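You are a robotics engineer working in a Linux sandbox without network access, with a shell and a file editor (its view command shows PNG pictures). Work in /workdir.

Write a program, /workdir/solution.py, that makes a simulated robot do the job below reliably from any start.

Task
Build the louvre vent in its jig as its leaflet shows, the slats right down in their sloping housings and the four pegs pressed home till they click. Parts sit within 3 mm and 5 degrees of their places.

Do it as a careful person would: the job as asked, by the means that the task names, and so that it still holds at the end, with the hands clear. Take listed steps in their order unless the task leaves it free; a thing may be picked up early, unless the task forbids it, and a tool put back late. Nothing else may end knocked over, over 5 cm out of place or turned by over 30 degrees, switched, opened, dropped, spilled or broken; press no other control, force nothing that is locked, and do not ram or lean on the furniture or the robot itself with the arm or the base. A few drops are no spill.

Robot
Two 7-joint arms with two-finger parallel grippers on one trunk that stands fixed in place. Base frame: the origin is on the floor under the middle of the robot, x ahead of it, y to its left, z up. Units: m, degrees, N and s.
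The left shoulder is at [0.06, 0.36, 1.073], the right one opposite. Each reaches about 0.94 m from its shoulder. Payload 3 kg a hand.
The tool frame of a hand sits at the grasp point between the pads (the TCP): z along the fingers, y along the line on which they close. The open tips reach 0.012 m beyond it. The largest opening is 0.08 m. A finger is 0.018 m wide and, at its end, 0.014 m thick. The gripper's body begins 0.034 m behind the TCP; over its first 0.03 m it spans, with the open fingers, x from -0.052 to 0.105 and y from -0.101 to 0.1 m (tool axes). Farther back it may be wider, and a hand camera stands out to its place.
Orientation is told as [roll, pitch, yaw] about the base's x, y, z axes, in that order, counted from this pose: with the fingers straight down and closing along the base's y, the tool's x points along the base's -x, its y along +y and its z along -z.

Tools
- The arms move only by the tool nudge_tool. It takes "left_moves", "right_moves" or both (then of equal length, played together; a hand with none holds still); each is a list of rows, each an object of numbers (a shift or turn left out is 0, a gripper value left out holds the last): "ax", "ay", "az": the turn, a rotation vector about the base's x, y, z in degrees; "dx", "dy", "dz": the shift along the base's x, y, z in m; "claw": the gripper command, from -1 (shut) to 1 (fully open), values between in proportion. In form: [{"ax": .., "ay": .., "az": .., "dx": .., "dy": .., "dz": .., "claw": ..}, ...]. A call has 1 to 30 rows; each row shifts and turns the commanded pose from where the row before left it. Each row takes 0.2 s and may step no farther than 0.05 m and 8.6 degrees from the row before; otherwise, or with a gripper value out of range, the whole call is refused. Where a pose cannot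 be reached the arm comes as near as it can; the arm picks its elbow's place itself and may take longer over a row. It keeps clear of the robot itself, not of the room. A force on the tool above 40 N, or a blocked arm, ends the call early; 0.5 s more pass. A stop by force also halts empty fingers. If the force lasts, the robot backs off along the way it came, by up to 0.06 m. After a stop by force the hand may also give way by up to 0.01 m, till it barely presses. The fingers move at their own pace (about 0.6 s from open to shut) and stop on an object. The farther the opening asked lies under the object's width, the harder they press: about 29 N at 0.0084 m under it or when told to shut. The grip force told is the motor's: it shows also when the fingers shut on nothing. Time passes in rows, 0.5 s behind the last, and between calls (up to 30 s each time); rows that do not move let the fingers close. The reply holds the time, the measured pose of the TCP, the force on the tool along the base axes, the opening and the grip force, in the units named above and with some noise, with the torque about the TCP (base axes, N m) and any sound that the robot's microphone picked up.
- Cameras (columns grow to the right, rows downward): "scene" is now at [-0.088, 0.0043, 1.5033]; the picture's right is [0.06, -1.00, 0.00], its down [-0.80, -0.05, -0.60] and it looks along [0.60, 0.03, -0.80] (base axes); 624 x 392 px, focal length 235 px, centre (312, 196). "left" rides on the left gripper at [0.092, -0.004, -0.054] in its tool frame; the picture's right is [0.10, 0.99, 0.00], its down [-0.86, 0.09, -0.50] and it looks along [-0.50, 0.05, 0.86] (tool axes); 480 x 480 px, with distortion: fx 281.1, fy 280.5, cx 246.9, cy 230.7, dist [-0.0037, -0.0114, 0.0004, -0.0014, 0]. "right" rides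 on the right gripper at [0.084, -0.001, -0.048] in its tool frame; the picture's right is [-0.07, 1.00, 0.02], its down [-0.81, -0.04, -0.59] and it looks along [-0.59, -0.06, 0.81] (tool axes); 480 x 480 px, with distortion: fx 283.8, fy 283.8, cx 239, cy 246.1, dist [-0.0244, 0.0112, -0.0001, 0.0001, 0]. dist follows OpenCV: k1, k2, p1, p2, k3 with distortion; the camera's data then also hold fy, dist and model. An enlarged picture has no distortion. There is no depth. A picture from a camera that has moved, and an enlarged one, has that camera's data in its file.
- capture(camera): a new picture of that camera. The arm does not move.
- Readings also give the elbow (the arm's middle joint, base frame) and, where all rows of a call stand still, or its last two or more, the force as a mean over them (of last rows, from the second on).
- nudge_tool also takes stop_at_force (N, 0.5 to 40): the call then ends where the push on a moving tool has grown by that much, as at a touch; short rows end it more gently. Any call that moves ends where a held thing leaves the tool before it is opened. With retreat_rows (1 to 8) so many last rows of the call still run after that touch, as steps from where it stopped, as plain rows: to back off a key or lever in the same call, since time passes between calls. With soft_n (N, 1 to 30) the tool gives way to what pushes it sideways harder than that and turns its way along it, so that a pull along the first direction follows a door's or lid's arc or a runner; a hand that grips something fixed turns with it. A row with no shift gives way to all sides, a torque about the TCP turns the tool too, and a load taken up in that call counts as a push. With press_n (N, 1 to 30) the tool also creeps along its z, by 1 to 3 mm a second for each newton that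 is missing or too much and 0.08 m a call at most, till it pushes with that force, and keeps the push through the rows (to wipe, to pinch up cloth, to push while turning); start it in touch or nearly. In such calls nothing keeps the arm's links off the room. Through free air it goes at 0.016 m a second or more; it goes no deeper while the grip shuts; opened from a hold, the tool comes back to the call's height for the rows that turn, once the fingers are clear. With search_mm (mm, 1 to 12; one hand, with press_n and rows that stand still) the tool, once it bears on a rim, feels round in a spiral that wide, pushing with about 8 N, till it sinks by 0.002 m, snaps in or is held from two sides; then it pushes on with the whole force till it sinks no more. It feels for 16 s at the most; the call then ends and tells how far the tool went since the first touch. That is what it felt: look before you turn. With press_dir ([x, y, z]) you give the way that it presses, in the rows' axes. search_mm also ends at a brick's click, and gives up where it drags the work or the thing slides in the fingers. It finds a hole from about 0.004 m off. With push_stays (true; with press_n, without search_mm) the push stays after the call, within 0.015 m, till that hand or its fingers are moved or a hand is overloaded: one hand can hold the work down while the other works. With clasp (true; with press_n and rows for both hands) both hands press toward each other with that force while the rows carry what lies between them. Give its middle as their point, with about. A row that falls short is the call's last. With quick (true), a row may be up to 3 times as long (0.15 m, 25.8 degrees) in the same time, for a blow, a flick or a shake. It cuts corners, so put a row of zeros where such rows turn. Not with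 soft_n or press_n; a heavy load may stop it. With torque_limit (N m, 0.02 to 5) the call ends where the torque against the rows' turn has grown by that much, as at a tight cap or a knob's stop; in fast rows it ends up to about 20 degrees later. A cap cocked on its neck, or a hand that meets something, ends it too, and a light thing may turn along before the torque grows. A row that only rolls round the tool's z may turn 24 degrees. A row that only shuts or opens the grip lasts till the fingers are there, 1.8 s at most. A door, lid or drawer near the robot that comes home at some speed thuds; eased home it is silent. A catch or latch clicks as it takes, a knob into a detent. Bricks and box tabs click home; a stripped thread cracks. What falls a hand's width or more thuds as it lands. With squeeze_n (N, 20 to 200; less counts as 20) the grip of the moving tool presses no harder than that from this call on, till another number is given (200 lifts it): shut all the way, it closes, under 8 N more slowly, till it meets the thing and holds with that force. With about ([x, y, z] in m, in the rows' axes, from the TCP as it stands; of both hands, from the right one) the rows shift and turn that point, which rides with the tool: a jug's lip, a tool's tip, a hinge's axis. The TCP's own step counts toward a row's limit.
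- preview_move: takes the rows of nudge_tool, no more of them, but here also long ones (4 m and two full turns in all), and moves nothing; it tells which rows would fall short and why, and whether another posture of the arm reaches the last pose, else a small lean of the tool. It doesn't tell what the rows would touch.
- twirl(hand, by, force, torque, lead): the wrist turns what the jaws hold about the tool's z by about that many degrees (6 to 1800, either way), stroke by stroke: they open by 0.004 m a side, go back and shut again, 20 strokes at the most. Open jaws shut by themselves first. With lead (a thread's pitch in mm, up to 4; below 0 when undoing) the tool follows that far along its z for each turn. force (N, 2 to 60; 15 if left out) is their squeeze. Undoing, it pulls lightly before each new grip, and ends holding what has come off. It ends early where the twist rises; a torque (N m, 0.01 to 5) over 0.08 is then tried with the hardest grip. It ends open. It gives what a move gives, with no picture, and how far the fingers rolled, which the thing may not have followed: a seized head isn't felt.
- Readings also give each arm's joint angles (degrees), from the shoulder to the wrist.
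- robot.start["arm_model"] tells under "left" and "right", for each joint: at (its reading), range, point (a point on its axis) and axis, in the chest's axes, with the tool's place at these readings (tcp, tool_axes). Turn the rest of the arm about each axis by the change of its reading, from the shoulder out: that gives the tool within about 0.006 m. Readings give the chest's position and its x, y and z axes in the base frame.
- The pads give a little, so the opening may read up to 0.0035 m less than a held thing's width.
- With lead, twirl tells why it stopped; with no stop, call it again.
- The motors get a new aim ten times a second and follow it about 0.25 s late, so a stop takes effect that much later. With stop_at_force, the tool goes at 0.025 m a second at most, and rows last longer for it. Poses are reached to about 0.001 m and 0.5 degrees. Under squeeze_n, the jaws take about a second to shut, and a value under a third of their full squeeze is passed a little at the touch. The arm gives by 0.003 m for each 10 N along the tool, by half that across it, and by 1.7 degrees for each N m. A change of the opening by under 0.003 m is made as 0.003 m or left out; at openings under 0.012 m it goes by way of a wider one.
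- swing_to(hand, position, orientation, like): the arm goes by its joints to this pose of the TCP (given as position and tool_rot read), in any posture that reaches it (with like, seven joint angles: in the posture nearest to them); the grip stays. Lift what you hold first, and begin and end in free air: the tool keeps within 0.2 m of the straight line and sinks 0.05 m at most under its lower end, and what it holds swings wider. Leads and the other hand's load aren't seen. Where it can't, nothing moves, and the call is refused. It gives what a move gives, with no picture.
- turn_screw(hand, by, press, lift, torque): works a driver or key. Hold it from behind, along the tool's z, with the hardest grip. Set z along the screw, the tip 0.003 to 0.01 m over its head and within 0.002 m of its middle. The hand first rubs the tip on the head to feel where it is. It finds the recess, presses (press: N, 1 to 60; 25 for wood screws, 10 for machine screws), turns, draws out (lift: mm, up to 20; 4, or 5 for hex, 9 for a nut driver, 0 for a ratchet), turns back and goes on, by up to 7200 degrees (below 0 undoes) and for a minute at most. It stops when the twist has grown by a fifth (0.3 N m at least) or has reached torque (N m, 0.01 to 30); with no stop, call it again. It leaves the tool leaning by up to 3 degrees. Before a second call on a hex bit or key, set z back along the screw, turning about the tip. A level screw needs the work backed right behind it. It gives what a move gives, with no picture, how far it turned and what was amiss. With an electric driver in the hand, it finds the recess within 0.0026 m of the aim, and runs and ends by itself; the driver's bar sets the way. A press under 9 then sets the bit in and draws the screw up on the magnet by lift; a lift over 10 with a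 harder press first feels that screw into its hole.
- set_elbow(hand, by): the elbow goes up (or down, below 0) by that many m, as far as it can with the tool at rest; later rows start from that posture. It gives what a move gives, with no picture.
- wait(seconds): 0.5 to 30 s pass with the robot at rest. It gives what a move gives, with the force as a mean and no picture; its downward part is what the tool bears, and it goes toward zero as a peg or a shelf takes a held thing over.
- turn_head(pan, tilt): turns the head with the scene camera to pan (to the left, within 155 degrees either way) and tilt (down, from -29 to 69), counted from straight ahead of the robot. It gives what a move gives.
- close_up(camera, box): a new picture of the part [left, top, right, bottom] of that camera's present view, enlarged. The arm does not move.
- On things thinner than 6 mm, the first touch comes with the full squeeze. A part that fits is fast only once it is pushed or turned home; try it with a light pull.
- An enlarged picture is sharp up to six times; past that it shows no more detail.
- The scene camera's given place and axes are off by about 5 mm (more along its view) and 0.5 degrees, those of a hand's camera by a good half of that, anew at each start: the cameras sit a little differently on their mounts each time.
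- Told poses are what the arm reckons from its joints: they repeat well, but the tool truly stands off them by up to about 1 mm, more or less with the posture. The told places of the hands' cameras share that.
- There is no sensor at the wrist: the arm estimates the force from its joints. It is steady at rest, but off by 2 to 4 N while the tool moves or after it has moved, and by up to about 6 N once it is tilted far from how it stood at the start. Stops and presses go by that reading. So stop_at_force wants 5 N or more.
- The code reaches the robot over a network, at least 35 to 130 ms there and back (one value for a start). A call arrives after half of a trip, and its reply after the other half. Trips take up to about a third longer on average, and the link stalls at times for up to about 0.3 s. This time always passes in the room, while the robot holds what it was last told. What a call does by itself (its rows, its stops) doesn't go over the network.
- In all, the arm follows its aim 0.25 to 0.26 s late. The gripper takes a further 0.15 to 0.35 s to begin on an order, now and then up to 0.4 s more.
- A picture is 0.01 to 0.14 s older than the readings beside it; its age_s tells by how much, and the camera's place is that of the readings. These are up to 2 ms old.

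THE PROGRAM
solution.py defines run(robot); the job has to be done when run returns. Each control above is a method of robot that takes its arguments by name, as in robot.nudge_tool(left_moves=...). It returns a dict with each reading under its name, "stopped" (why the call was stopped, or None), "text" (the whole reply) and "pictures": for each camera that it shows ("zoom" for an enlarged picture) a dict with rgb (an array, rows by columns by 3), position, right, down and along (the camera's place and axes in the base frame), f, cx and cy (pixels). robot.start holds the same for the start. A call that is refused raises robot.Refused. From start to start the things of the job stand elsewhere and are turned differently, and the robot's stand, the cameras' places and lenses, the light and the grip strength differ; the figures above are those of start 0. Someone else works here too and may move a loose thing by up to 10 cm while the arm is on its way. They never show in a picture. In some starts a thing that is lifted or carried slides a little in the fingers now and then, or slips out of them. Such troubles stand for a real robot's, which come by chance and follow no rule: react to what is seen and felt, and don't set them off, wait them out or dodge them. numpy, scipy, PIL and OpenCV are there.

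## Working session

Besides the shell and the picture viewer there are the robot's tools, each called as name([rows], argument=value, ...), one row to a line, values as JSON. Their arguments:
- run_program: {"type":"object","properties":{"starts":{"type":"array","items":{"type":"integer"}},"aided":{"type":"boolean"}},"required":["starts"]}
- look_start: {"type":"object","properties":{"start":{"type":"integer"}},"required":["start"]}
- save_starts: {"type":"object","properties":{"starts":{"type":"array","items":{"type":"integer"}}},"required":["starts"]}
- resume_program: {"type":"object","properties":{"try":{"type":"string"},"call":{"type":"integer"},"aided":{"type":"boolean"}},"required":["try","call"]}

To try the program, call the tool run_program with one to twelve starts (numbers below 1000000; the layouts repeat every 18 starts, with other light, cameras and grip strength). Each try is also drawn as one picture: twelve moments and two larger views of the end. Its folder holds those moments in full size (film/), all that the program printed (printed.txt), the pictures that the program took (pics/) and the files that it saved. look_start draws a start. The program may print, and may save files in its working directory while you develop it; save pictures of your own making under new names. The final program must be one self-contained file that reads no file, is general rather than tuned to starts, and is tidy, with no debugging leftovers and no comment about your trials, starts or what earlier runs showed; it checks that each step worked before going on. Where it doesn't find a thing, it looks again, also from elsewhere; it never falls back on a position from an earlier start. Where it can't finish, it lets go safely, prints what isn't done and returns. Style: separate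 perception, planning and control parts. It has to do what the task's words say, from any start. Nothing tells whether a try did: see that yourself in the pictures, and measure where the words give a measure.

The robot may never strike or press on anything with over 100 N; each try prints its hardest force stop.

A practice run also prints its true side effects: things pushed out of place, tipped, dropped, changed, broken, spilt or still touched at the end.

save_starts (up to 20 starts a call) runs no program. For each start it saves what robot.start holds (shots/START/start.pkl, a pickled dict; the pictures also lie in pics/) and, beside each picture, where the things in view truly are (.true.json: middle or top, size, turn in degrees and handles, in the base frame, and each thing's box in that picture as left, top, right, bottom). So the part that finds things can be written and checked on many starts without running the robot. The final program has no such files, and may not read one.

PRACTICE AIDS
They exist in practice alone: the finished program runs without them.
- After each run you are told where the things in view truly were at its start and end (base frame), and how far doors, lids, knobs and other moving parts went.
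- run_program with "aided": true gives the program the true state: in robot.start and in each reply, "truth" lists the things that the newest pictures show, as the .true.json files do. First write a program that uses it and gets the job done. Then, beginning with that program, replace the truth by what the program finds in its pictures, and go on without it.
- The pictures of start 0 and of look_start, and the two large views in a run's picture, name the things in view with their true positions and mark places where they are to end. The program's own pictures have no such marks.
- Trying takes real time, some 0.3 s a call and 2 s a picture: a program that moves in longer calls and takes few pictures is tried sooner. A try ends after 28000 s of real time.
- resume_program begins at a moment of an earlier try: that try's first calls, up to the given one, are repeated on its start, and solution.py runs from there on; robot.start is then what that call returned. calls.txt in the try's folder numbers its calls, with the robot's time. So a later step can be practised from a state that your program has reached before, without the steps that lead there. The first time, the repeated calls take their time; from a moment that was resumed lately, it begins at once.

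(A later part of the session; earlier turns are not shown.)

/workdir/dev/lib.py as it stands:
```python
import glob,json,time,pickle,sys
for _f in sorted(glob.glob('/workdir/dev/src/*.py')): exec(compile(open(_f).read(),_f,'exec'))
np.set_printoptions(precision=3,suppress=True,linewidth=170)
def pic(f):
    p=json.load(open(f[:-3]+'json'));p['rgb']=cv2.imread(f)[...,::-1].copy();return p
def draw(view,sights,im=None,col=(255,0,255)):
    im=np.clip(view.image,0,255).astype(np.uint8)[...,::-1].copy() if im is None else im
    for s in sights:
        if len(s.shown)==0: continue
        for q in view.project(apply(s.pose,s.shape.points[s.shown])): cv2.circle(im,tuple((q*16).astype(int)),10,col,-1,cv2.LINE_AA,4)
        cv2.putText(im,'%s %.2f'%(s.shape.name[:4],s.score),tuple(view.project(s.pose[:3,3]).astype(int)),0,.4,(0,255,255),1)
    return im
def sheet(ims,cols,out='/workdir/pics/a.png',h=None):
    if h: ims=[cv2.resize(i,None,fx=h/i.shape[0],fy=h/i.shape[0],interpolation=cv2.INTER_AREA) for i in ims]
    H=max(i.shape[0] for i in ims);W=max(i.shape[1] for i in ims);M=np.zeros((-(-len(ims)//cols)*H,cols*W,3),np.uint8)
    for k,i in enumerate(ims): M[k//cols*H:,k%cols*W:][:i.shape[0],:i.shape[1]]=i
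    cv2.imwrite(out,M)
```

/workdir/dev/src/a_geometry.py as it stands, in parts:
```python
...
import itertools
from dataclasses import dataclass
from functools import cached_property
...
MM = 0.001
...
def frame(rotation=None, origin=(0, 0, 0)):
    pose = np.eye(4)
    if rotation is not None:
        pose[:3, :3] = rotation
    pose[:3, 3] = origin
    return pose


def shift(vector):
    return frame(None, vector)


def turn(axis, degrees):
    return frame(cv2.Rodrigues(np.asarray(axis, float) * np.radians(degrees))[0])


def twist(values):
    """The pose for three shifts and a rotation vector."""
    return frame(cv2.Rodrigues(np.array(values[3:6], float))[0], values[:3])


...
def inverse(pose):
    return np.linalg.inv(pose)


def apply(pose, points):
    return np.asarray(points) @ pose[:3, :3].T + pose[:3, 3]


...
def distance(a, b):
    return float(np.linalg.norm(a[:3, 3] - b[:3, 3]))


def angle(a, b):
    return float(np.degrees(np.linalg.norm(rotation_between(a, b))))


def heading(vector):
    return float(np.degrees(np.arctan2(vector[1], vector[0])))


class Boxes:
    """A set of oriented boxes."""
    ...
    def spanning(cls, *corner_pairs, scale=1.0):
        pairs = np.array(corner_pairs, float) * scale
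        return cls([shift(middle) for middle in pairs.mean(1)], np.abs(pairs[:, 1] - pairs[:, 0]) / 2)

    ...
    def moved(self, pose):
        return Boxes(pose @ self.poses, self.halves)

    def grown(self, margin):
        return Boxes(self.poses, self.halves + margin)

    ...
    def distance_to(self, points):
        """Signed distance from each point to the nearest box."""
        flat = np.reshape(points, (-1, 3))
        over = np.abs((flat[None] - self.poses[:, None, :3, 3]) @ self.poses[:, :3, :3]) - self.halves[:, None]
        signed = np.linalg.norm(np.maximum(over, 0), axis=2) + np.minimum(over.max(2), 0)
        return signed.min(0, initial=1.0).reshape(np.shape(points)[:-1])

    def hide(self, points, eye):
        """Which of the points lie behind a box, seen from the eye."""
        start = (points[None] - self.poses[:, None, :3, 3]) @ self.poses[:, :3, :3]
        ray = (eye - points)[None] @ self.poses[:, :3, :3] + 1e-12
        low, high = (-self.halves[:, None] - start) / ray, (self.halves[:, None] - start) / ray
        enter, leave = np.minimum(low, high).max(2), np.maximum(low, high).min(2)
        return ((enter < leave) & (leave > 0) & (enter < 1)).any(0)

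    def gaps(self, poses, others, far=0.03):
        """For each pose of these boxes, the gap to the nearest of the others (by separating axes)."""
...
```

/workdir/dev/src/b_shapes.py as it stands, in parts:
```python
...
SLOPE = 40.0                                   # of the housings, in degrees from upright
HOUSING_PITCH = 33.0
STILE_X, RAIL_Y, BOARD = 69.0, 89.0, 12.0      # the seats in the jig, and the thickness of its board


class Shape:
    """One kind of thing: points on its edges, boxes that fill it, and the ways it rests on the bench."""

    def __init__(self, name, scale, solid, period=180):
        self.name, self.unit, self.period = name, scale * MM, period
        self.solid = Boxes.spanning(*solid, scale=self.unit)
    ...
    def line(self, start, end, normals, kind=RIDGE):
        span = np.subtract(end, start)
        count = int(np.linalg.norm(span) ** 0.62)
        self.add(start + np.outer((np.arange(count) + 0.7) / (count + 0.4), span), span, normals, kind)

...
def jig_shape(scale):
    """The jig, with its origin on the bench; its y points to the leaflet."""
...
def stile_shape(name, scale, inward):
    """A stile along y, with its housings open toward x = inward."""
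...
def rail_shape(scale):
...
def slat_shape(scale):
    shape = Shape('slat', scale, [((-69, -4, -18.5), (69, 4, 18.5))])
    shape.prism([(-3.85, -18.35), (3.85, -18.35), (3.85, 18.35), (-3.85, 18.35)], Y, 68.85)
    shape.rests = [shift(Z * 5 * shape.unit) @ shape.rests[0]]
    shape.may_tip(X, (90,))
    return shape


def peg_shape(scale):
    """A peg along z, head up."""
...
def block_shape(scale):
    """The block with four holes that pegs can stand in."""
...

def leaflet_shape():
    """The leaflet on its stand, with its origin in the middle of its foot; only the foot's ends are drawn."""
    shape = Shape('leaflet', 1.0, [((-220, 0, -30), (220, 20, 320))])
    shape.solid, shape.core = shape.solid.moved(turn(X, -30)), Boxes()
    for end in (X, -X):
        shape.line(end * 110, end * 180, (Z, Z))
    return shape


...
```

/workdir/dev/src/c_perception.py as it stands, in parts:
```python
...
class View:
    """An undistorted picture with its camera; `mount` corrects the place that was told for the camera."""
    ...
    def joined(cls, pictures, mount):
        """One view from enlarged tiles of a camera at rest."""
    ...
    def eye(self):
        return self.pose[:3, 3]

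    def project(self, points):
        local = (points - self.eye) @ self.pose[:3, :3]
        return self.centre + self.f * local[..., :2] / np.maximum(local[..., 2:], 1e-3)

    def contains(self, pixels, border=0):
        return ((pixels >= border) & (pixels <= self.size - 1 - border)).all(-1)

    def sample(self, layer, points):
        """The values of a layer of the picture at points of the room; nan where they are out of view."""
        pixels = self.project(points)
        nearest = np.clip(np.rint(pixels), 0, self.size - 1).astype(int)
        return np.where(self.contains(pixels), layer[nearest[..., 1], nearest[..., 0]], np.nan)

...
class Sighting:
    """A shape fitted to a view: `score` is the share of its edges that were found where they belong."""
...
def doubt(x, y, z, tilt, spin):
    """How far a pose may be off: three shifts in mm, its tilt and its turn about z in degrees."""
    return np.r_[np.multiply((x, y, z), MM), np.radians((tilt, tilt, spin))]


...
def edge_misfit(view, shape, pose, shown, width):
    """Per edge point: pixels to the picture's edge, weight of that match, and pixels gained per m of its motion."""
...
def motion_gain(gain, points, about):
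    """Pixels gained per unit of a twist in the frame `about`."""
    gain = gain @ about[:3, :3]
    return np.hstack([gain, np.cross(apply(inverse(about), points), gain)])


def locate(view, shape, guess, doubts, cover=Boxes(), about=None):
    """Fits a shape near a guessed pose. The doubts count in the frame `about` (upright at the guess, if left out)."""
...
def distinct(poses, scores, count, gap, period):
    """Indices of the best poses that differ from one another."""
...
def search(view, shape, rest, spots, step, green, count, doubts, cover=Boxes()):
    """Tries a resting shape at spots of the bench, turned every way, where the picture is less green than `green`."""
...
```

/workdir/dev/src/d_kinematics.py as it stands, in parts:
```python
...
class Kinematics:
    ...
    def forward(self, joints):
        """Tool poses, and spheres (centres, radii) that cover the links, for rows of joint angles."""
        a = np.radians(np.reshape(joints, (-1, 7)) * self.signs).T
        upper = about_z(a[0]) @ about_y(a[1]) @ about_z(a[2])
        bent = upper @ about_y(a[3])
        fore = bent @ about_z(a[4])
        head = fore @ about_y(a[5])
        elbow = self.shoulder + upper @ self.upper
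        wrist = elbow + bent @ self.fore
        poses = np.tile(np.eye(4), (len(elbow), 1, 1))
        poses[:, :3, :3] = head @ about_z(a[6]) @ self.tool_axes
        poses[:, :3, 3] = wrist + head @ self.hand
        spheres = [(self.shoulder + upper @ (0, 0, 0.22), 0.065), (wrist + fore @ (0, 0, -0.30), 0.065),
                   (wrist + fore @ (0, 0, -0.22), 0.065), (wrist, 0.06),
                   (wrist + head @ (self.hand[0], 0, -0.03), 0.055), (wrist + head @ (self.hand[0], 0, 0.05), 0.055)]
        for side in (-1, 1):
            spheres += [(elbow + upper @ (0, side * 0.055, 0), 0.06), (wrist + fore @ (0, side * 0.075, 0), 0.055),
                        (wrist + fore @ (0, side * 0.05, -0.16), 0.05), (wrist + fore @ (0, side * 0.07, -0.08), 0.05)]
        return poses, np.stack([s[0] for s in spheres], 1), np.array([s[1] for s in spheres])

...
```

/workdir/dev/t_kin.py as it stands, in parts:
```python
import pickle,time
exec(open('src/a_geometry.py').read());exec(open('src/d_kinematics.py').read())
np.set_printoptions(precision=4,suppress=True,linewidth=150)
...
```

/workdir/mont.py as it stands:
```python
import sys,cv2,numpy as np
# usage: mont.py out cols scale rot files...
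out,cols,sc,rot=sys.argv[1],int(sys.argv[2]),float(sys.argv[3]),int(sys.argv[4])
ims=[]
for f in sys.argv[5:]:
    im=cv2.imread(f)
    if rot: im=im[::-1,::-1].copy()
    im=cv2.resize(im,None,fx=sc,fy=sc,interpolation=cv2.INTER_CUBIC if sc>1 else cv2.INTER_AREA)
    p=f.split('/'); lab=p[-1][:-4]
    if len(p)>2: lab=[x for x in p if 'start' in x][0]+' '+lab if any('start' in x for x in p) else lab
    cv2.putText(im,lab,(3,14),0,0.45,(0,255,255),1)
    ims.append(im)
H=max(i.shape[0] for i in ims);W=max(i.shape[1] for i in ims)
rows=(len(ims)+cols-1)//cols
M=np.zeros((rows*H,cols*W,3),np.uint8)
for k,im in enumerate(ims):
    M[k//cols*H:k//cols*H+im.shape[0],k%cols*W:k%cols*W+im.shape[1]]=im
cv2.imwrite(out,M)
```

```bash
cd /workdir/dev; cat >> src/c_perception.py <<'E'
def calibrate(views, jig, scale, doubts, mount_doubts):
    """Fits the jig's pose and scale (seven doubts) and the camera's mount to views of one camera.

    Returns the pose, the scale, the mount and the middling score of the views.
    """
    sigma = np.r_[doubts, mount_doubts, np.tile(doubt(0.35, 0.35, 0.35, 0.05, 0.05), len(views))]
    state = np.zeros(len(sigma))
    for slack, heights in ((6, (-16, -8, 0, 8, 16)), (3, (0,)), (1, (0,)), (1, (0,))):
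        shape, pose = jig_shape(scale * (1 + state[6])), jig @ twist(state[:6])
        matrix, pull, scores = np.eye(len(sigma)), -state / sigma, []
        for i, view in enumerate(views):
            own = slice(13 + 6 * i, 19 + 6 * i)
            view.pose = view.told @ twist(state[7:13] + state[own])
            seen = max((locate(view, shape, shift(Z * h * MM) @ pose, doubt(slack, slack, slack, slack / 8, slack / 5))
                        for h in heights), key=lambda s: s.score)
            scores.append(seen.score)
            if seen.score < 0.35:
                continue
            misfit, weight, gain = edge_misfit(view, shape, seen.pose, seen.shown, 2.0)
            points = apply(pose, shape.points[seen.shown])
            misfit += dot(gain, apply(seen.pose, shape.points[seen.shown]) - points)
            rows = np.zeros((len(points), len(sigma)))
            rows[:, :6], rows[:, 6] = motion_gain(gain, points, pose), dot(gain, points - pose[:3, 3])
            rows[:, 7:13] = rows[:, own] = -motion_gain(gain, points, view.pose)
            weighted = (rows * sigma).T * weight / 0.7 ** 2
            matrix, pull = matrix + weighted @ (rows * sigma), pull + weighted @ misfit
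        state += sigma * np.linalg.solve(matrix, pull)
    return jig @ twist(state[:6]), scale * (1 + state[6]), twist(state[7:13]), float(np.median(scores))


E
cat > t_survey.py <<'E'
from lib import *
J={0:(.573,.097,4),1:(.578,.165,8),2:(.555,.211,7),4:(.555,.116,-2),5:(.565,.131,8),6:(.58,.098,-3),7:(.583,.103,-2),11:(.576,.108,-3),12:(.591,.258,5),13:(.623,.158,-6),16:(.57,.216,10)}
def load(k):
    d=glob.glob(f'../runs/01[234]_start{k}')[0];fs=sorted(glob.glob(d+'/pics/*zoom.png'));T=json.load(open(d+'/truth.json'))
    v=View.joined([pic(f) for f in fs[1:]],np.eye(4));z=T[0]['foot_top_z'][0]
    j=shift((J[k][0],J[k][1],z))@turn(Z,J[k][2])
    b=max((locate(v,jig_shape(s),j,doubt(6,6,.1,.1,2)) for s in np.arange(.92,1.09,.02)),key=lambda s:s.score)
    j,s,m,sc=calibrate([v],b.pose,T[0]['size'][1]/.2,np.r_[doubt(9,9,.1,.01,3),.002],doubt(5,5,8,.5,.5))
    return v,j,s,T,sc
if __name__=='__main__':
  for k in J:
    t=time.time();v,j,s,T,sc=load(k);print(k,round(s,3),round(sc,2),v.size,round(v.grain,2),round(time.time()-t,1))
    def spots(st): return apply(j,np.stack(np.meshgrid(np.arange(-.35,.38,st),np.arange(-.28,.22,st),[0]),-1).reshape(-1,3))
    green=np.nanpercentile(v.sample(v.greenness,spots(.01)),80)-.09
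    for sh,n,st in((stile_shape('left stile',s,1),10,.005),(stile_shape('right stile',s,-1),10,.005),(rail_shape(s),12,.005),(block_shape(s),10,.005),(slat_shape(s),20,.004),(peg_shape(s),30,.003)):
        t=time.time();S=search(v,sh,sh.rests[0],spots(st),st,green,n,doubt(3,3,1,.3,3));S.sort(key=lambda s:-s.score)
        o=[];seen=[]
        for x in S:
            if any(distance(x.pose,y)<.004 and angle(x.pose,y)<10 for y in seen): continue
            seen.append(x.pose)
            ok=any(sh.name in u['name'] and np.linalg.norm(x.pose[:3,3]-u['centre'])<.022 and (sh.period==180 or sh.name=='peg' or abs((heading(x.pose[:3,0])-u['yaw']+180)%360-180)<5) for u in T)
            o.append('%d%s'%(x.score*100,'*' if ok else ''))
        print('  ',sh.name[:5],'%.1fs'%(time.time()-t),' '.join(o[:4 if n==10 else 7]),end=' |')
    print()
E
python3 t_survey.py
```

```text
0 1.0 0.0 [2463  771] 0.83 0.2
   left  0.4s 75 61 49 43 |   right 0.2s 92* 71 58 53 |   rail 0.1s 61 54 54 50 49 45 43 |   block 0.1s 38 37 37 35 |   slat 0.2s 56 54 53 53 52 50 48 |   peg 0.7s 54 53 52 52 49 48 48 |
1 1.036 0.9 [1851 1148] 0.95 0.8
   left  2.0s 90* 76 73 60 |   right 2.1s 95* 78 73 64 |   rail 1.0s 94* 92* 72 65* 61 60 56 |   block 0.9s 94 69 61 48 |   slat 1.5s 89* 89* 89* 89* 81 77* 77* |   peg 8.2s 81* 79* 66 64 63 62 61 |
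2 1.039 0.83 [1240 1155] 0.81 0.7
   left  2.5s 94* 78 74 70 |   right 2.4s 92* 74 71 61 |   rail 1.0s 95* 94* 83 71 68 67* 58 |   block 1.0s 95 64 63 45 |   slat 1.6s 90* 88* 88* 85 85* 82* 74* |   peg 8.0s 87* 84* 84* 81* 63 62 62 |
4 0.975 0.87 [1240 1150] 0.86 0.6
   left  1.8s 90* 79 64 60 |   right 1.9s 95* 76 57 45 |   rail 0.8s 96* 90* 58 58 54 52 50 |   block 0.7s 91 72 64 62 |   slat 1.2s 91* 91* 90* 89* 83* 77* 74 |   peg 6.8s 85* 80* 76* 66 65 65 62 |
5 1.01 0.82 [1240  774] 1.64 0.6
   left  1.8s 92* 76 57 53 |   right 1.8s 94* 78 43 40 |   rail 0.8s 90* 89* 57 46 44 44 43 |   block 0.7s 42 41 40 39 |   slat 1.1s 86* 84* 78* 75* 74* 68 67 |   peg 6.3s 79* 63 62 62 61 59 59 |
6 1.02 0.82 [1239  772] 1.73 0.6
   left  2.1s 90* 73 55 54 |   right 2.0s 91* 75 70 49 |   rail 0.9s 90* 85* 57 40 39 38 36 |   block 0.8s 87 77 52 49 |   slat 1.3s 89* 88* 85* 82* 67 65 64 |   peg 7.1s 78* 77* 73* 56 56 55 55 |
7 1.025 0.86 [1238 1149] 1.4 0.6
   left  2.2s 90* 77 71 54 |   right 2.3s 93* 75 58 37 |   rail 0.9s 93* 89* 57 52* 45 43 41 |   block 0.9s 93 68 60 45 |   slat 1.4s 91* 90* 90* 87* 83* 76 76* |   peg 7.6s 84* 82* 66* 62 60 59 59 |
11 0.944 0.87 [1239 1154] 1.0 0.6
   left  1.8s 91* 76 61 56 |   right 1.8s 95* 79 73 59 |   rail 0.8s 92* 90* 62 61* 54 53 51 |   block 0.7s 95 73 67 61 |   slat 1.1s 91* 91* 90* 89* 81* 78 70 |   peg 6.9s 86* 86* 77* 76* 65 65 65 |
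12 1.04 0.76 [1238  770] 0.77 0.6
   left  1.8s 93* 76 73 59 |   right 1.8s 91* 78 72 64 |   rail 0.8s 96* 95* 63* 60 59 56* 56 |   block 0.7s 48 45 44 43 |   slat 1.2s 69 68 67 66 64 63 58 |   peg 7.0s 82* 72 69 69 68 67 67 |
13 1.06 0.88 [1240 1153] 1.08 0.6
   left  2.4s 90* 78 62 55 |   right 2.3s 93* 76 75 56 |   rail 0.9s 95* 91* 60 60 57 45 42 |   block 0.9s 94 60 57 52 |   slat 1.4s 92* 90* 90* 88* 71 70 69 |   peg 8.2s 84* 81* 78* 78* 68 61 60 |
16 1.054 0.8 [1853 1155] 1.21 0.7
   left  2.2s 94* 76 72 60 |   right 2.1s 91* 75 61 56 |   rail 0.9s 92* 90* 65 54 46 45 41 |   block 0.8s 92 64 62 55 |   slat 1.3s 90* 90* 89* 86* 82* 79* 75* |   peg 7.7s 76* 75* 67* 66 62 60 59 |
```

```bash
cd /workdir/dev; cat > t_post.py <<'E'
from lib import *
J={0:(.573,.097,3.7),1:(.578,.165,8.7),2:(.555,.211,7.6),3:(.58,.31,11.3),4:(.555,.116,-2),5:(.565,.131,7.5),6:(.58,.098,-3.6),7:(.583,.103,-2),8:(.65,-.097,-47.6),9:(.544,.256,2),10:(.595,-.099,-36.6),11:(.576,.108,-2.4),12:(.591,.258,3.5),13:(.623,.158,-6.6),14:(.579,.107,-3),15:(.556,.1,6),16:(.57,.216,9.3),17:(.605,.14,-10)}
ims=[]
for k in range(18):
    d=glob.glob(f'../runs/01[234]_start{k}')[0];fs=sorted(glob.glob(d+'/pics/*zoom.png'));T=json.load(open(d+'/truth.json'))
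    v=View(pic(fs[0]));j=shift((J[k][0],J[k][1],.72))@turn(Z,J[k][2])
    # wall plane y=0.345, x -0.5..0, z -0.02..0.55 on top; bench plane below
    X_,Z_=np.meshgrid(np.arange(-.5,0,.0025),np.arange(.55,0,-.0025));a=np.stack([X_,X_*0+.33,Z_],-1)
    X_,Y_=np.meshgrid(np.arange(-.5,0,.0025),np.arange(.33,-.33,-.0025));b=np.stack([X_,Y_,X_*0],-1)
    im=cv2.remap(v.image,v.project(apply(j,np.vstack([a,b]))).astype(np.float32),None,1)[...,::-1].astype(np.uint8).copy()
    for x in (-.4,-.3,-.2): im[::4,int((x+.5)/.0025)]=(0,0,255)
    im[220,::3]=(0,255,255);cv2.putText(im,str(k),(3,14),0,.5,(0,255,255),1);ims.append(im)
sheet(ims,9)
E
python3 t_post.py
```

```text
(no output)
```

View /workdir/pics/a.png

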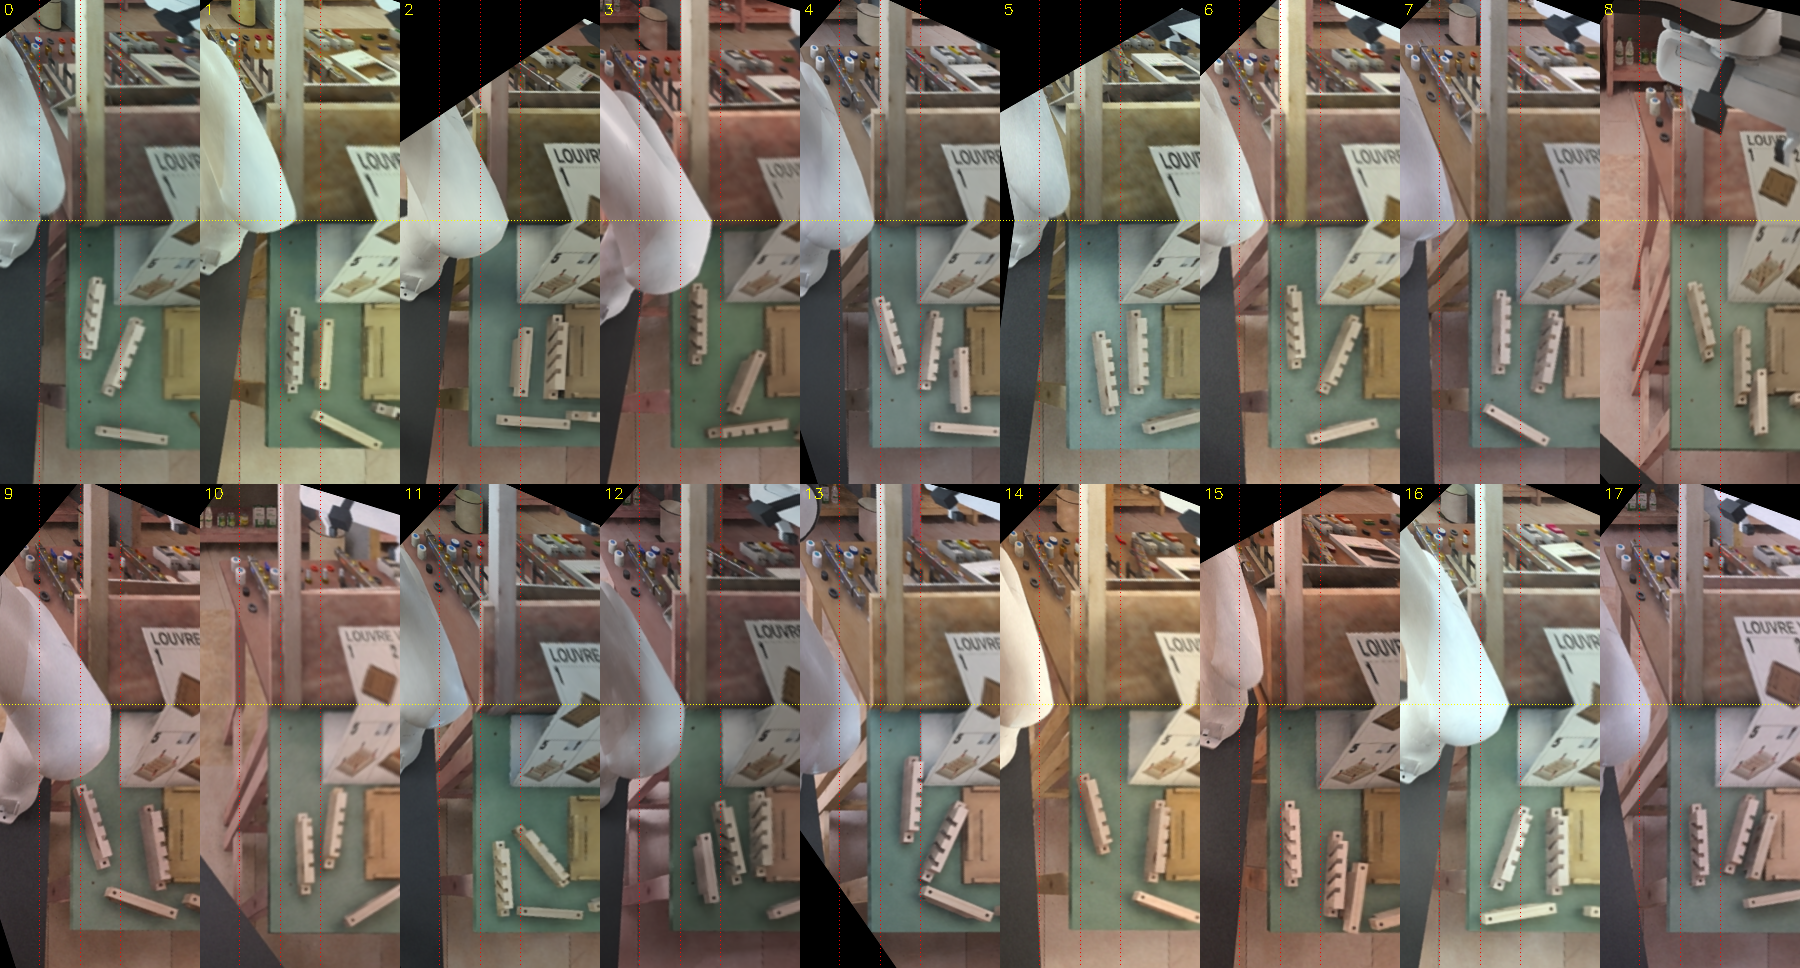

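```bash
cd /workdir/dev
python3 - <<'E'
from lib import *
v=View(pic(sorted(glob.glob('../runs/013_start3/pics/*zoom.png'))[0]));j=shift((.58,.31,.713))@turn(Z,11.3)
P=inverse(j)@v.pose
for u,w in((104,32),(131,28)):
    d=P[:3,:3]@np.r_[(np.array([u,w])-v.centre)/v.f,1];print(P[:3,3]+d*(.32-P[1,3])/d[1])
E
ls ../runs/013_start0/film; python3 ../mont.py ../pics/a.png 2 1 0 $(ls ../runs/013_start0/film/*.png | sed -n '1p;$p')
```

```text
[-0.303  0.32   0.58 ]
[-0.246  0.32   0.564]
00_0s.png
01_0s.png
02_0s.png
03_0s.png
04_0s.png
05_0s.png
06_4s.png
07_4s.png
08_4s.png
09_4s.png
10_4s.png
11_4s.png
```

View /workdir/runs/013_start0/film.png

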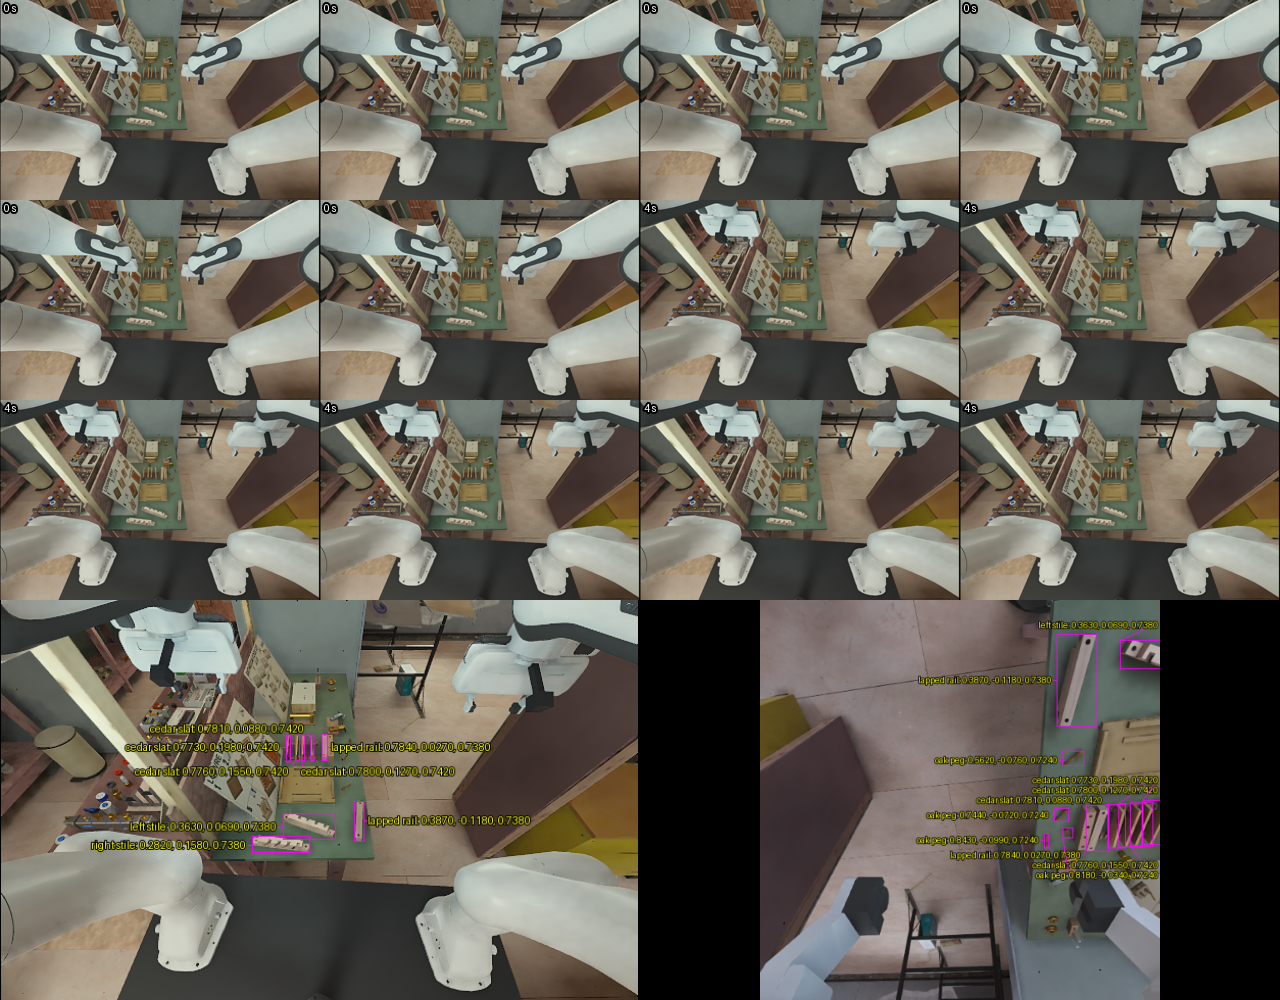

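```bash
cd /workdir/dev; python3 - <<'E'
p='src/b_shapes.py';s=open(p).read()
a=s.index('def leaflet_shape');s=s[:a]+'''def leaflet_shape(half_length):
    """The leaflet leaning on its stand, with its origin in the middle of its foot."""
    shape = Shape('leaflet', 1.0, [((-half_length, 0, 0), (half_length, 20, 320))])
    lean = turn(X, -30)
    shape.solid, shape.core = shape.solid.grown(2.5 * MM).moved(lean), shape.core.moved(lean)
    face = (-lean[:3, 1], -lean[:3, 1])
    for end in (X, -X):
        shape.line(end * 110, end * half_length, face)
        shape.line(end * half_length, end * half_length + lean[:3, 2] * 200, face)
    return shape


def joined_shape(members):
    """One shape from pairs of a shape and its pose."""
    whole = Shape('assembly', 1.0, [(-Z, Z)])
    whole.core = sum((shape.core.moved(pose) for shape, pose in members), Boxes())
    whole.points = np.vstack([apply(pose, shape.points) for shape, pose in members])
    whole.directions = np.vstack([shape.directions @ pose[:3, :3].T for shape, pose in members])
    whole.normals = np.vstack([shape.normals @ pose[:3, :3].T for shape, pose in members])
    whole.kinds = np.vstack([shape.kinds for shape, _ in members])
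    return whole


def hand_boxes(opening, camera):
    """The gripper with its camera, in the tool frame."""
    half = opening / MM / 2
    spans = [((-22, -92, -41), (22, 92, -34)), ((-32, -101, -100), (32, 101, -41)), ((-52, -30, -100), (0, 30, -45)),
             ((30, -18, -110), (105, 18, -62)), ((-48, -48, -170), (48, 48, -100))]
    for side in (1, -1):
        spans += [((-width, side * half, back), (width, side * (half + thickness), front))
                  for width, thickness, back, front in ((9, 14.5, -6, TIP / MM), (9, 19, -12, -6), (11, 27, -36, -12))]
    return Boxes.spanning(*spans, scale=MM) + Boxes.spanning(((-22, -22, -30), (22, 22, 4)), scale=MM).moved(camera)


'''
s=s.replace("and the thickness of its board\n","""and the thickness of its board
BLOCK_HOLES = (-60, -20, 20, 60)
TIP = 0.012                                    # from the TCP to the fingertips
BENCH_TOP = Boxes.spanning(((-0.32, -0.237, -0.05), (0.9, 0.34, 0)))                   # in the jig's frame
BENCH_BACK = Boxes.spanning(((-0.32, 0.32, 0), (0.9, 0.36, 0.29)), ((-0.305, 0.305, 0), (-0.253, 0.335, 0.59)),
                            ((0.39, 0.11, 0), (0.9, 0.33, 0.29)))                      # board, post, next leaflet
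TRUNK = Boxes.spanning(((-0.3, -0.5, 0.6), (0.18, 0.5, 0.745)), ((-0.3, -0.12, 0.7), (-0.02, 0.12, 1.62)))
""")
open(p,'w').write(s)
p='src/d_kinematics.py';s=open(p).read()
a=s.index("        for side in (-1, 1):\n            spheres");b=s.index("        return poses, np.stack")
s=s[:a]+'''        spheres += [(elbow + upper @ (0, side * 0.055, 0), 0.06) for side in (-1, 1)]
        spheres += [(wrist + fore @ (0, -np.sign(self.shoulder[1]) * inward, back), radius)
                    for inward, back, radius in ((0.075, 0, 0.055), (0.07, -0.08, 0.05), (0.05, -0.16, 0.05))]
'''+s[b:]
open(p,'w').write(s)
p='src/a_geometry.py';s=open(p).read()
s=s.replace('''    def grown(self, margin):''','''    def __getitem__(self, chosen):
        return Boxes(self.poses[chosen], self.halves[chosen])

    def near(self, point, reach):
        local = ((point - self.poses[:, :3, 3])[:, :, None] * self.poses[:, :3, :3]).sum(1)
        return self[np.linalg.norm(np.maximum(np.abs(local) - self.halves, 0), axis=1) < reach]

    def grown(self, margin):''')
open(p,'w').write(s)
E
cat > src/c_scene.py <<'E'
@dataclass(eq=False)
class Thing:
    shape: Shape
    pose: np.ndarray

    @property
    def solid(self):
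        return self.shape.solid.moved(self.pose)


@dataclass(eq=False)
class Seat:
    """A part's place in the jig's frame. It comes in against `way`, and meets its mates `depth` before the end."""
    name: str
    shape: Shape
    pose: np.ndarray
    way: np.ndarray
    depth: float
    open_side: np.ndarray
    mates: tuple = ()
    thing: Thing = None
    done: bool = False

    def twins(self):
        """The poses of the part that are as good as one another, as turns in its own frame."""
        if self.shape.name == 'peg':
            return [turn(Z, degrees) for degrees in range(0, 360, 30)]
        return [turn(Z, degrees) for degrees in range(0, 360, self.shape.period)]

    def misfit(self, pose):
        """How far a part at this pose stands out of the seat, and how far beside it, at its worst corner."""
        off = inverse(self.pose) @ pose
        if self.shape.name == 'peg':
            corners = np.outer((1, -1), Z * self.shape.half)
        else:
            corners = Boxes(np.eye(4), self.shape.half).corners()[0]
            off = min((off @ twin for twin in self.twins()), key=lambda p: angle(p, np.eye(4)))
        moves = (apply(off, corners) - corners) @ self.pose[:3, :3].T
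        out = moves @ self.way
        return float(np.abs(out).max()), float(np.linalg.norm(moves - np.outer(out, self.way), axis=1).max())


def vent_seats(scale):
    """The seats, in the leaflet's steps: stiles, slats, rails, pegs."""
    u = scale * MM
    slat, rail, peg = slat_shape(scale), rail_shape(scale), peg_shape(scale)
    slope = turn(X, SLOPE)
    sides, ends = (('left', -1), ('right', 1)), (('back', 1), ('front', -1))

    def at(x, y, z):
        return shift(np.array((x, y, BOARD + z)) * u)

    stiles = [Seat(f'{side} stile', stile_shape(f'{side} stile', scale, -x), at(x * STILE_X, 0, 20), Z, 10 * u, X * x)
              for side, x in sides]
    slats = [Seat(f'slat {k + 1}', slat, at(0, k * HOUSING_PITCH - 49.5, 23) @ slope, slope[:3, 2], 44.5 * u,
                  slope[:3, 1], stiles) for k in (3, 2, 1, 0)]
    rails = [Seat(f'{end} rail', rail, at(0, y * RAIL_Y, 20), Z, 20 * u, Y * y, stiles) for end, y in ends]
    pegs = [Seat(f'{end} {side} peg', peg, at(x * STILE_X, y * RAIL_Y, 29), Z, 36 * u, X * 0, [under])
            for (end, y), under in zip(ends, rails) for side, x in sides[::-1]]
    return [stiles, *([seat] for seat in slats), rails, pegs]


class Bench:
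    """What is known of the bench: the jig, its seats, the loose parts and whatever else is in the way."""

    SURE, LIKELY = 0.8, 0.68

    def __init__(self, jig, scale):
        self.fixtures, self.loose, self.clutter, self.mistaken = {}, [], Boxes(), []
        self.set_jig(jig, scale)

    def set_jig(self, pose, scale):
        self.jig, self.scale = Thing(jig_shape(scale), pose), scale
        self.steps = vent_seats(scale)
        self.seats = sum(self.steps, [])

    def placed(self):
        return [seat.thing for seat in self.seats if seat.thing]

    def things(self, without=()):
        return [t for t in (self.jig, *self.fixtures.values(), *self.loose, *self.placed()) if t not in without]

    def solids(self, without=()):
        return sum((thing.solid for thing in self.things(without)), Boxes())

    def cover(self, without=()):
        return sum((thing.shape.core.moved(thing.pose) for thing in self.things(without)), Boxes())

    def tall(self):
        leaflet = self.fixtures.get('leaflet')
        return BENCH_BACK.moved(self.jig.pose) + TRUNK + (leaflet.solid if leaflet else Boxes())

    def obstacles(self, without=()):
        return self.solids(without) + self.clutter + self.tall()

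    def grid(self, step, far=0.38):
        """Points on the bench within the arms' range, in the jig's frame."""
        return np.stack(np.meshgrid(np.arange(-0.32, far, step), np.arange(-0.23, 0.24, step), 0.0), -1)[:, :, 0]

    def missing(self):
        """How many parts of each shape haven't been found."""
        wanted = Counter(seat.shape for seat in self.seats if not seat.thing)
        return wanted - Counter(thing.shape for thing in self.loose)

    def green_limit(self, view):
        """The greenness that tells the bench's top from wood in this picture."""
        return np.nanpercentile(view.sample(view.greenness, apply(self.jig.pose, self.grid(0.01))), 85) - 0.09

    def find_leaflet(self, view):
        """Fits the leaflet; if it isn't made out, a long one is taken to stand right behind the jig."""
        guess = self.jig.pose @ shift(Y * (self.jig.shape.half[1] + 6 * MM))
        seen = max((locate(view, leaflet_shape(half), guess, doubt(22, 7, 0.5, 0.4, 1.5), about=guess)
                    for half in range(188, 228, 3)), key=lambda s: s.score)
        if seen.score < 0.55:
            seen = Sighting(leaflet_shape(235), guess @ shift(-6 * MM * Y))
        self.fixtures['leaflet'] = Thing(seen.shape, seen.pose)

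    def check(self, view, thing, hand=Boxes(), slack=4):
        """Looks for a loose thing where it was."""
        lively = thing.shape.name == 'slat'
        doubts = doubt(slack, slack, 3 if lively else 0.8, 2 if lively else 0.6, slack * 0.04 / thing.shape.half.max())
        return locate(view, thing.shape, thing.pose, doubts, self.cover([thing]) + hand)

    def take_in(self, view, hand=Boxes(), tipped=False):
        """Forgets loose parts that are gone from their places, and searches the view for all that are missing."""
        for thing in list(self.loose):
            seen = self.check(view, thing, hand)
            if seen.score > self.LIKELY:
                thing.pose = seen.pose
            elif len(seen.shown) > 20:
                self.loose.remove(thing)
        shapes = list(self.missing()) + ([] if 'block' in self.fixtures else [block_shape(self.scale)])
        for group in ([s for s in shapes if s.name != 'peg'], [s for s in shapes if s.name == 'peg']):
            found = [seen for shape in group for seen in self.candidates(view, shape, hand, tipped)]
            self.accept([seen for seen in found if seen.score > self.SURE])
            again = [self.check(view, Thing(seen.shape, seen.pose), hand, 1) for seen in found
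                     if seen.score > 0.5 and self.has_room_for(seen)]
            self.accept([seen for seen in again if seen.score > self.LIKELY])

    def candidates(self, view, shape, hand, tipped):
        step, count = {'peg': (3 * MM, 24), 'slat': (4 * MM, 20)}.get(shape.name, (5 * MM, 10))
        cover, green = self.cover() + hand, self.green_limit(view)
        spots = apply(self.jig.pose, self.grid(step).reshape(-1, 3))
        spots = spots[view.contains(view.project(spots))]
        spots[self.jig.solid.distance_to(spots + Z * MM) < 0, 2] += BOARD * shape.unit
        found = []
        for rest in shape.rests + shape.odd_rests * tipped:
            free = spots[view.sample(view.greenness, spots + rest[:3, 3]) < green]
            free = free[~cover.hide(free + rest[:3, 3], view.eye)]
            found += search(view, shape, rest, free, step, green, count, doubt(3, 3, 1.5, 0.5, 3), cover)
        if shape.name == 'peg' and 'block' in self.fixtures:
            holes = [self.fixtures['block'].pose @ shift((X * x + Z * 8) * shape.unit) for x in BLOCK_HOLES]
            found += [locate(view, shape, hole, doubt(1, 1, 1.5, 1, 1), cover) for hole in holes]
        return found

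    def has_room_for(self, seen):
        """Whether one more of its kind is wanted, and nothing else is where it was seen."""
        wanted = 'block' not in self.fixtures if seen.shape.name == 'block' else self.missing()[seen.shape]
        return (wanted and all(distance(seen.pose, wrong.pose) > 0.01 or wrong.shape is not seen.shape
                               for wrong in self.mistaken)
                and seen.shape.solid.gaps(seen.pose, self.solids())[0] > -3 * MM)

    def accept(self, sightings):
        for seen in sorted(sightings, key=lambda s: -s.score):
            if not self.has_room_for(seen):
                continue
            if seen.shape.name == 'block':
                self.fixtures['block'] = Thing(seen.shape, seen.pose)
            else:
                self.loose.append(Thing(seen.shape, seen.pose))

    def map_clutter(self, view):
        """Boxes round whatever else stands beyond the jig (the slats' rack, other kits), as high as it can be."""
        step = 6 * MM
        cells = self.grid(step, 0.46)
        points, green = apply(self.jig.pose, cells), self.green_limit(view)
        known = self.solids().grown(3 * MM).hide(points.reshape(-1, 3) + Z * MM, view.eye).reshape(cells.shape[:2])
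        filled, heights = ~known & (cells[..., 0] > 0.11) & (cells[..., 1] < 0.12), np.zeros(known.shape)
        for low, high in ((0, 0), (0.004, 0.012), (0.012, 0.018), (0.02, 0.04), (0.04, 0.06)):
            filled &= view.sample(view.greenness, points + Z * low) < green
            filled &= (cells[..., 0] > 0.31) | (high < 0.02)
            heights[filled] = high
        spans = []
        for row, levels in zip(cells.transpose(1, 0, 2), heights.T):
            for height, run in itertools.groupby(zip(levels, row), key=lambda cell: cell[0]):
                run = [cell for _, cell in run]
                if height:
                    spans.append((run[0] - (X + Y) * step / 2, run[-1] + (X + Y) * step / 2 + Z * height))
        self.clutter = Boxes.spanning(*spans).moved(self.jig.pose) if spans else Boxes()

    def anchor(self, view, cover, without=()):
        """Sets a hand camera's view right by the jig and the parts in it. Returns where the arm takes the room to be."""
        home = inverse(self.jig.pose)
        members = [self.jig] + [thing for thing in self.placed() if thing not in without]
        whole = joined_shape([(thing.shape, home @ thing.pose) for thing in members])
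        seen = locate(view, whole, self.jig.pose, doubt(1.2, 1.2, 1.0, 0.15, 0.15),
                      cover + self.cover([*members, *without]), about=shift(view.eye))
        if seen.score < 0.35:
            return np.eye(4)
        drift = seen.pose @ home
        view.pose = inverse(drift) @ view.pose
        return drift

    def play_of(self, seat, view, cover):
        """Measures the seat's mates again, and returns the shift that their play gives the seat."""
        shifts, middle = [], apply(self.jig.pose, seat.pose[:3, 3])
        for mate in seat.mates:
            seen = locate(view, mate.shape, mate.thing.pose, doubt(0.4, 0.4, 0.2, 0.1, 0.2),
                          cover + self.cover([mate.thing]))
            if seen.score > 0.5:
                mate.thing.pose = seen.pose
            shifts.append(apply(mate.thing.pose, np.clip(apply(inverse(mate.thing.pose), middle), 0, 0))
                          - apply(self.jig.pose, mate.pose[:3, 3]))
        return shift(np.mean(shifts, 0) * (1, 1, 0)) if shifts else np.eye(4)


def find_jig(view, height):
    """Likely poses of the jig on a bench of about this height, best first."""
    spots = np.stack(np.meshgrid(np.arange(0.3, 0.9, 0.01), np.arange(-0.6, 0.6, 0.01), height), -1).reshape(-1, 3)
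    green = np.nanpercentile(view.sample(view.greenness, spots), 93) - 0.12
    found = [seen for scale in (0.97, 1.03)
             for seen in search(view, jig_shape(scale), np.eye(4), spots, 0.01, green, 5, doubt(6, 6, 0.1, 0.1, 3))]
    poses = np.reshape([seen.pose @ turn(Z, 180 * (seen.pose[0, 0] < 0)) for seen in found], (-1, 4, 4))
    return poses[distinct(poses, np.array([seen.score for seen in found]), 3, 0.03, 180)]


E
sed -i 's/^from dataclasses import dataclass$/from collections import Counter\nfrom dataclasses import dataclass/' src/a_geometry.py
python3 - <<'E'
p='/workdir/dev/src/c_scene.py';s=open(p).read()
s=s.replace("""        shifts, middle = [], apply(self.jig.pose, seat.pose[:3, 3])
""","        shifts = []\n").replace("""            shifts.append(apply(mate.thing.pose, np.clip(apply(inverse(mate.thing.pose), middle), 0, 0))
                          - apply(self.jig.pose, mate.pose[:3, 3]))
""","            shifts.append((mate.thing.pose - self.jig.pose @ mate.pose)[:3, 3])\n")
open(p,'w').write(s)
E
cat > t_bench.py <<'E'
from t_survey import *
ims=[]
for k in (1,2,4,7,11,13,16):
    v,j,s,T,sc=load(k);t=time.time()
    b=Bench(j,s);b.find_leaflet(v);t1=time.time();b.take_in(v);t2=time.time();b.map_clutter(v)
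    L=b.fixtures['leaflet'];l=inverse(j)@L.pose
    S=[b.check(v,x) for x in b.loose+list(b.fixtures.values())]
    print(k,'%.1f %.1f %.1f'%(t1-t,t2-t1,time.time()-t2),len(b.clutter.poses),L.shape.half[0],l[:2,3],round(heading(l[:3,0]),1),' '.join('%s%d/%d'%(x.shape.name[:2],x.score*100,1000*min([np.linalg.norm(x.pose[:3,3]-u['centre']) for u in T if x.shape.name in u['name']]+[.099])) for x in S))
    im=draw(v,S)
    for c,h in zip(b.clutter.corners(),b.clutter.halves): cv2.polylines(im,[v.project(c[[0,2,6,4]]).astype(np.int32)],True,(0,int(h[2]*8000),255))
    q=v.project(apply(j,[(.45,-.24,0),(.45,.16,.05),(.05,-.24,0),(.05,.16,0)])).astype(int).clip(0);ims.append(im[q[:,1].min():q[:,1].max(),q[:,0].min():q[:,0].max()])
    pickle.dump((j,s,[(x.shape.name,x.pose) for x in b.loose],{n:(x.shape.half,x.pose) for n,x in b.fixtures.items()},(b.clutter.poses,b.clutter.halves)),open(f'/tmp/b{k}.pkl','wb'))
sheet(ims[:3]+ims[3:4]+ims[5:],3)
E
python3 t_bench.py
```

```text
1 0.2 7.6 0.2 170 0.209 [0.001 0.123] -0.0 ri95/15 ra96/15 ra93/14 le91/14 sl90/19 sl92/17 sl92/17 sl90/17 pe81/15 pe80/14 pe78/14 le96/99 bl94/99
2 0.2 9.0 0.2 158 0.212 [0.009 0.122] -0.0 ra95/1 le94/1 ra94/1 ri92/2 sl90/3 sl89/4 sl87/5 sl88/6 pe87/2 pe84/2 pe84/2 pe80/2 le96/99 bl95/99
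4 0.2 6.8 0.2 140 0.209 [0.009 0.123] -0.0 ra96/3 ri95/3 sl92/7 sl91/2 ra91/4 sl91/1 le90/3 sl89/1 pe85/2 pe81/4 pe78/3 pe68/99 le95/99 bl91/99
7 0.2 9.1 0.2 166 0.209 [0.01  0.128] 0.3 ra93/12 ri93/13 sl91/10 sl91/10 le90/13 sl90/10 ra90/13 sl87/11 pe83/12 pe82/12 le96/99 bl93/99
11 0.2 8.0 0.2 187 0.194 [-0.029  0.139] -0.8 ri95/7 ra92/6 sl92/9 sl91/7 le91/7 ra91/6 sl90/7 sl90/8 pe86/6 pe85/6 pe77/6 pe75/6 le95/99 bl95/99
13 0.2 9.7 0.2 157 0.197 [0.009 0.13 ] 0.0 ra95/10 ri93/9 sl93/12 ra91/11 le91/10 sl91/11 sl90/9 sl88/11 pe84/10 pe81/10 pe78/11 pe78/10 le96/99 bl95/99
16 0.2 8.3 0.2 172 0.2 [0.004 0.124] -0.0 le94/6 ra92/7 ri91/6 ra91/8 sl94/8 sl90/8 sl89/9 sl87/7 pe80/8 pe77/8 pe76/7 le95/99 bl92/99
```

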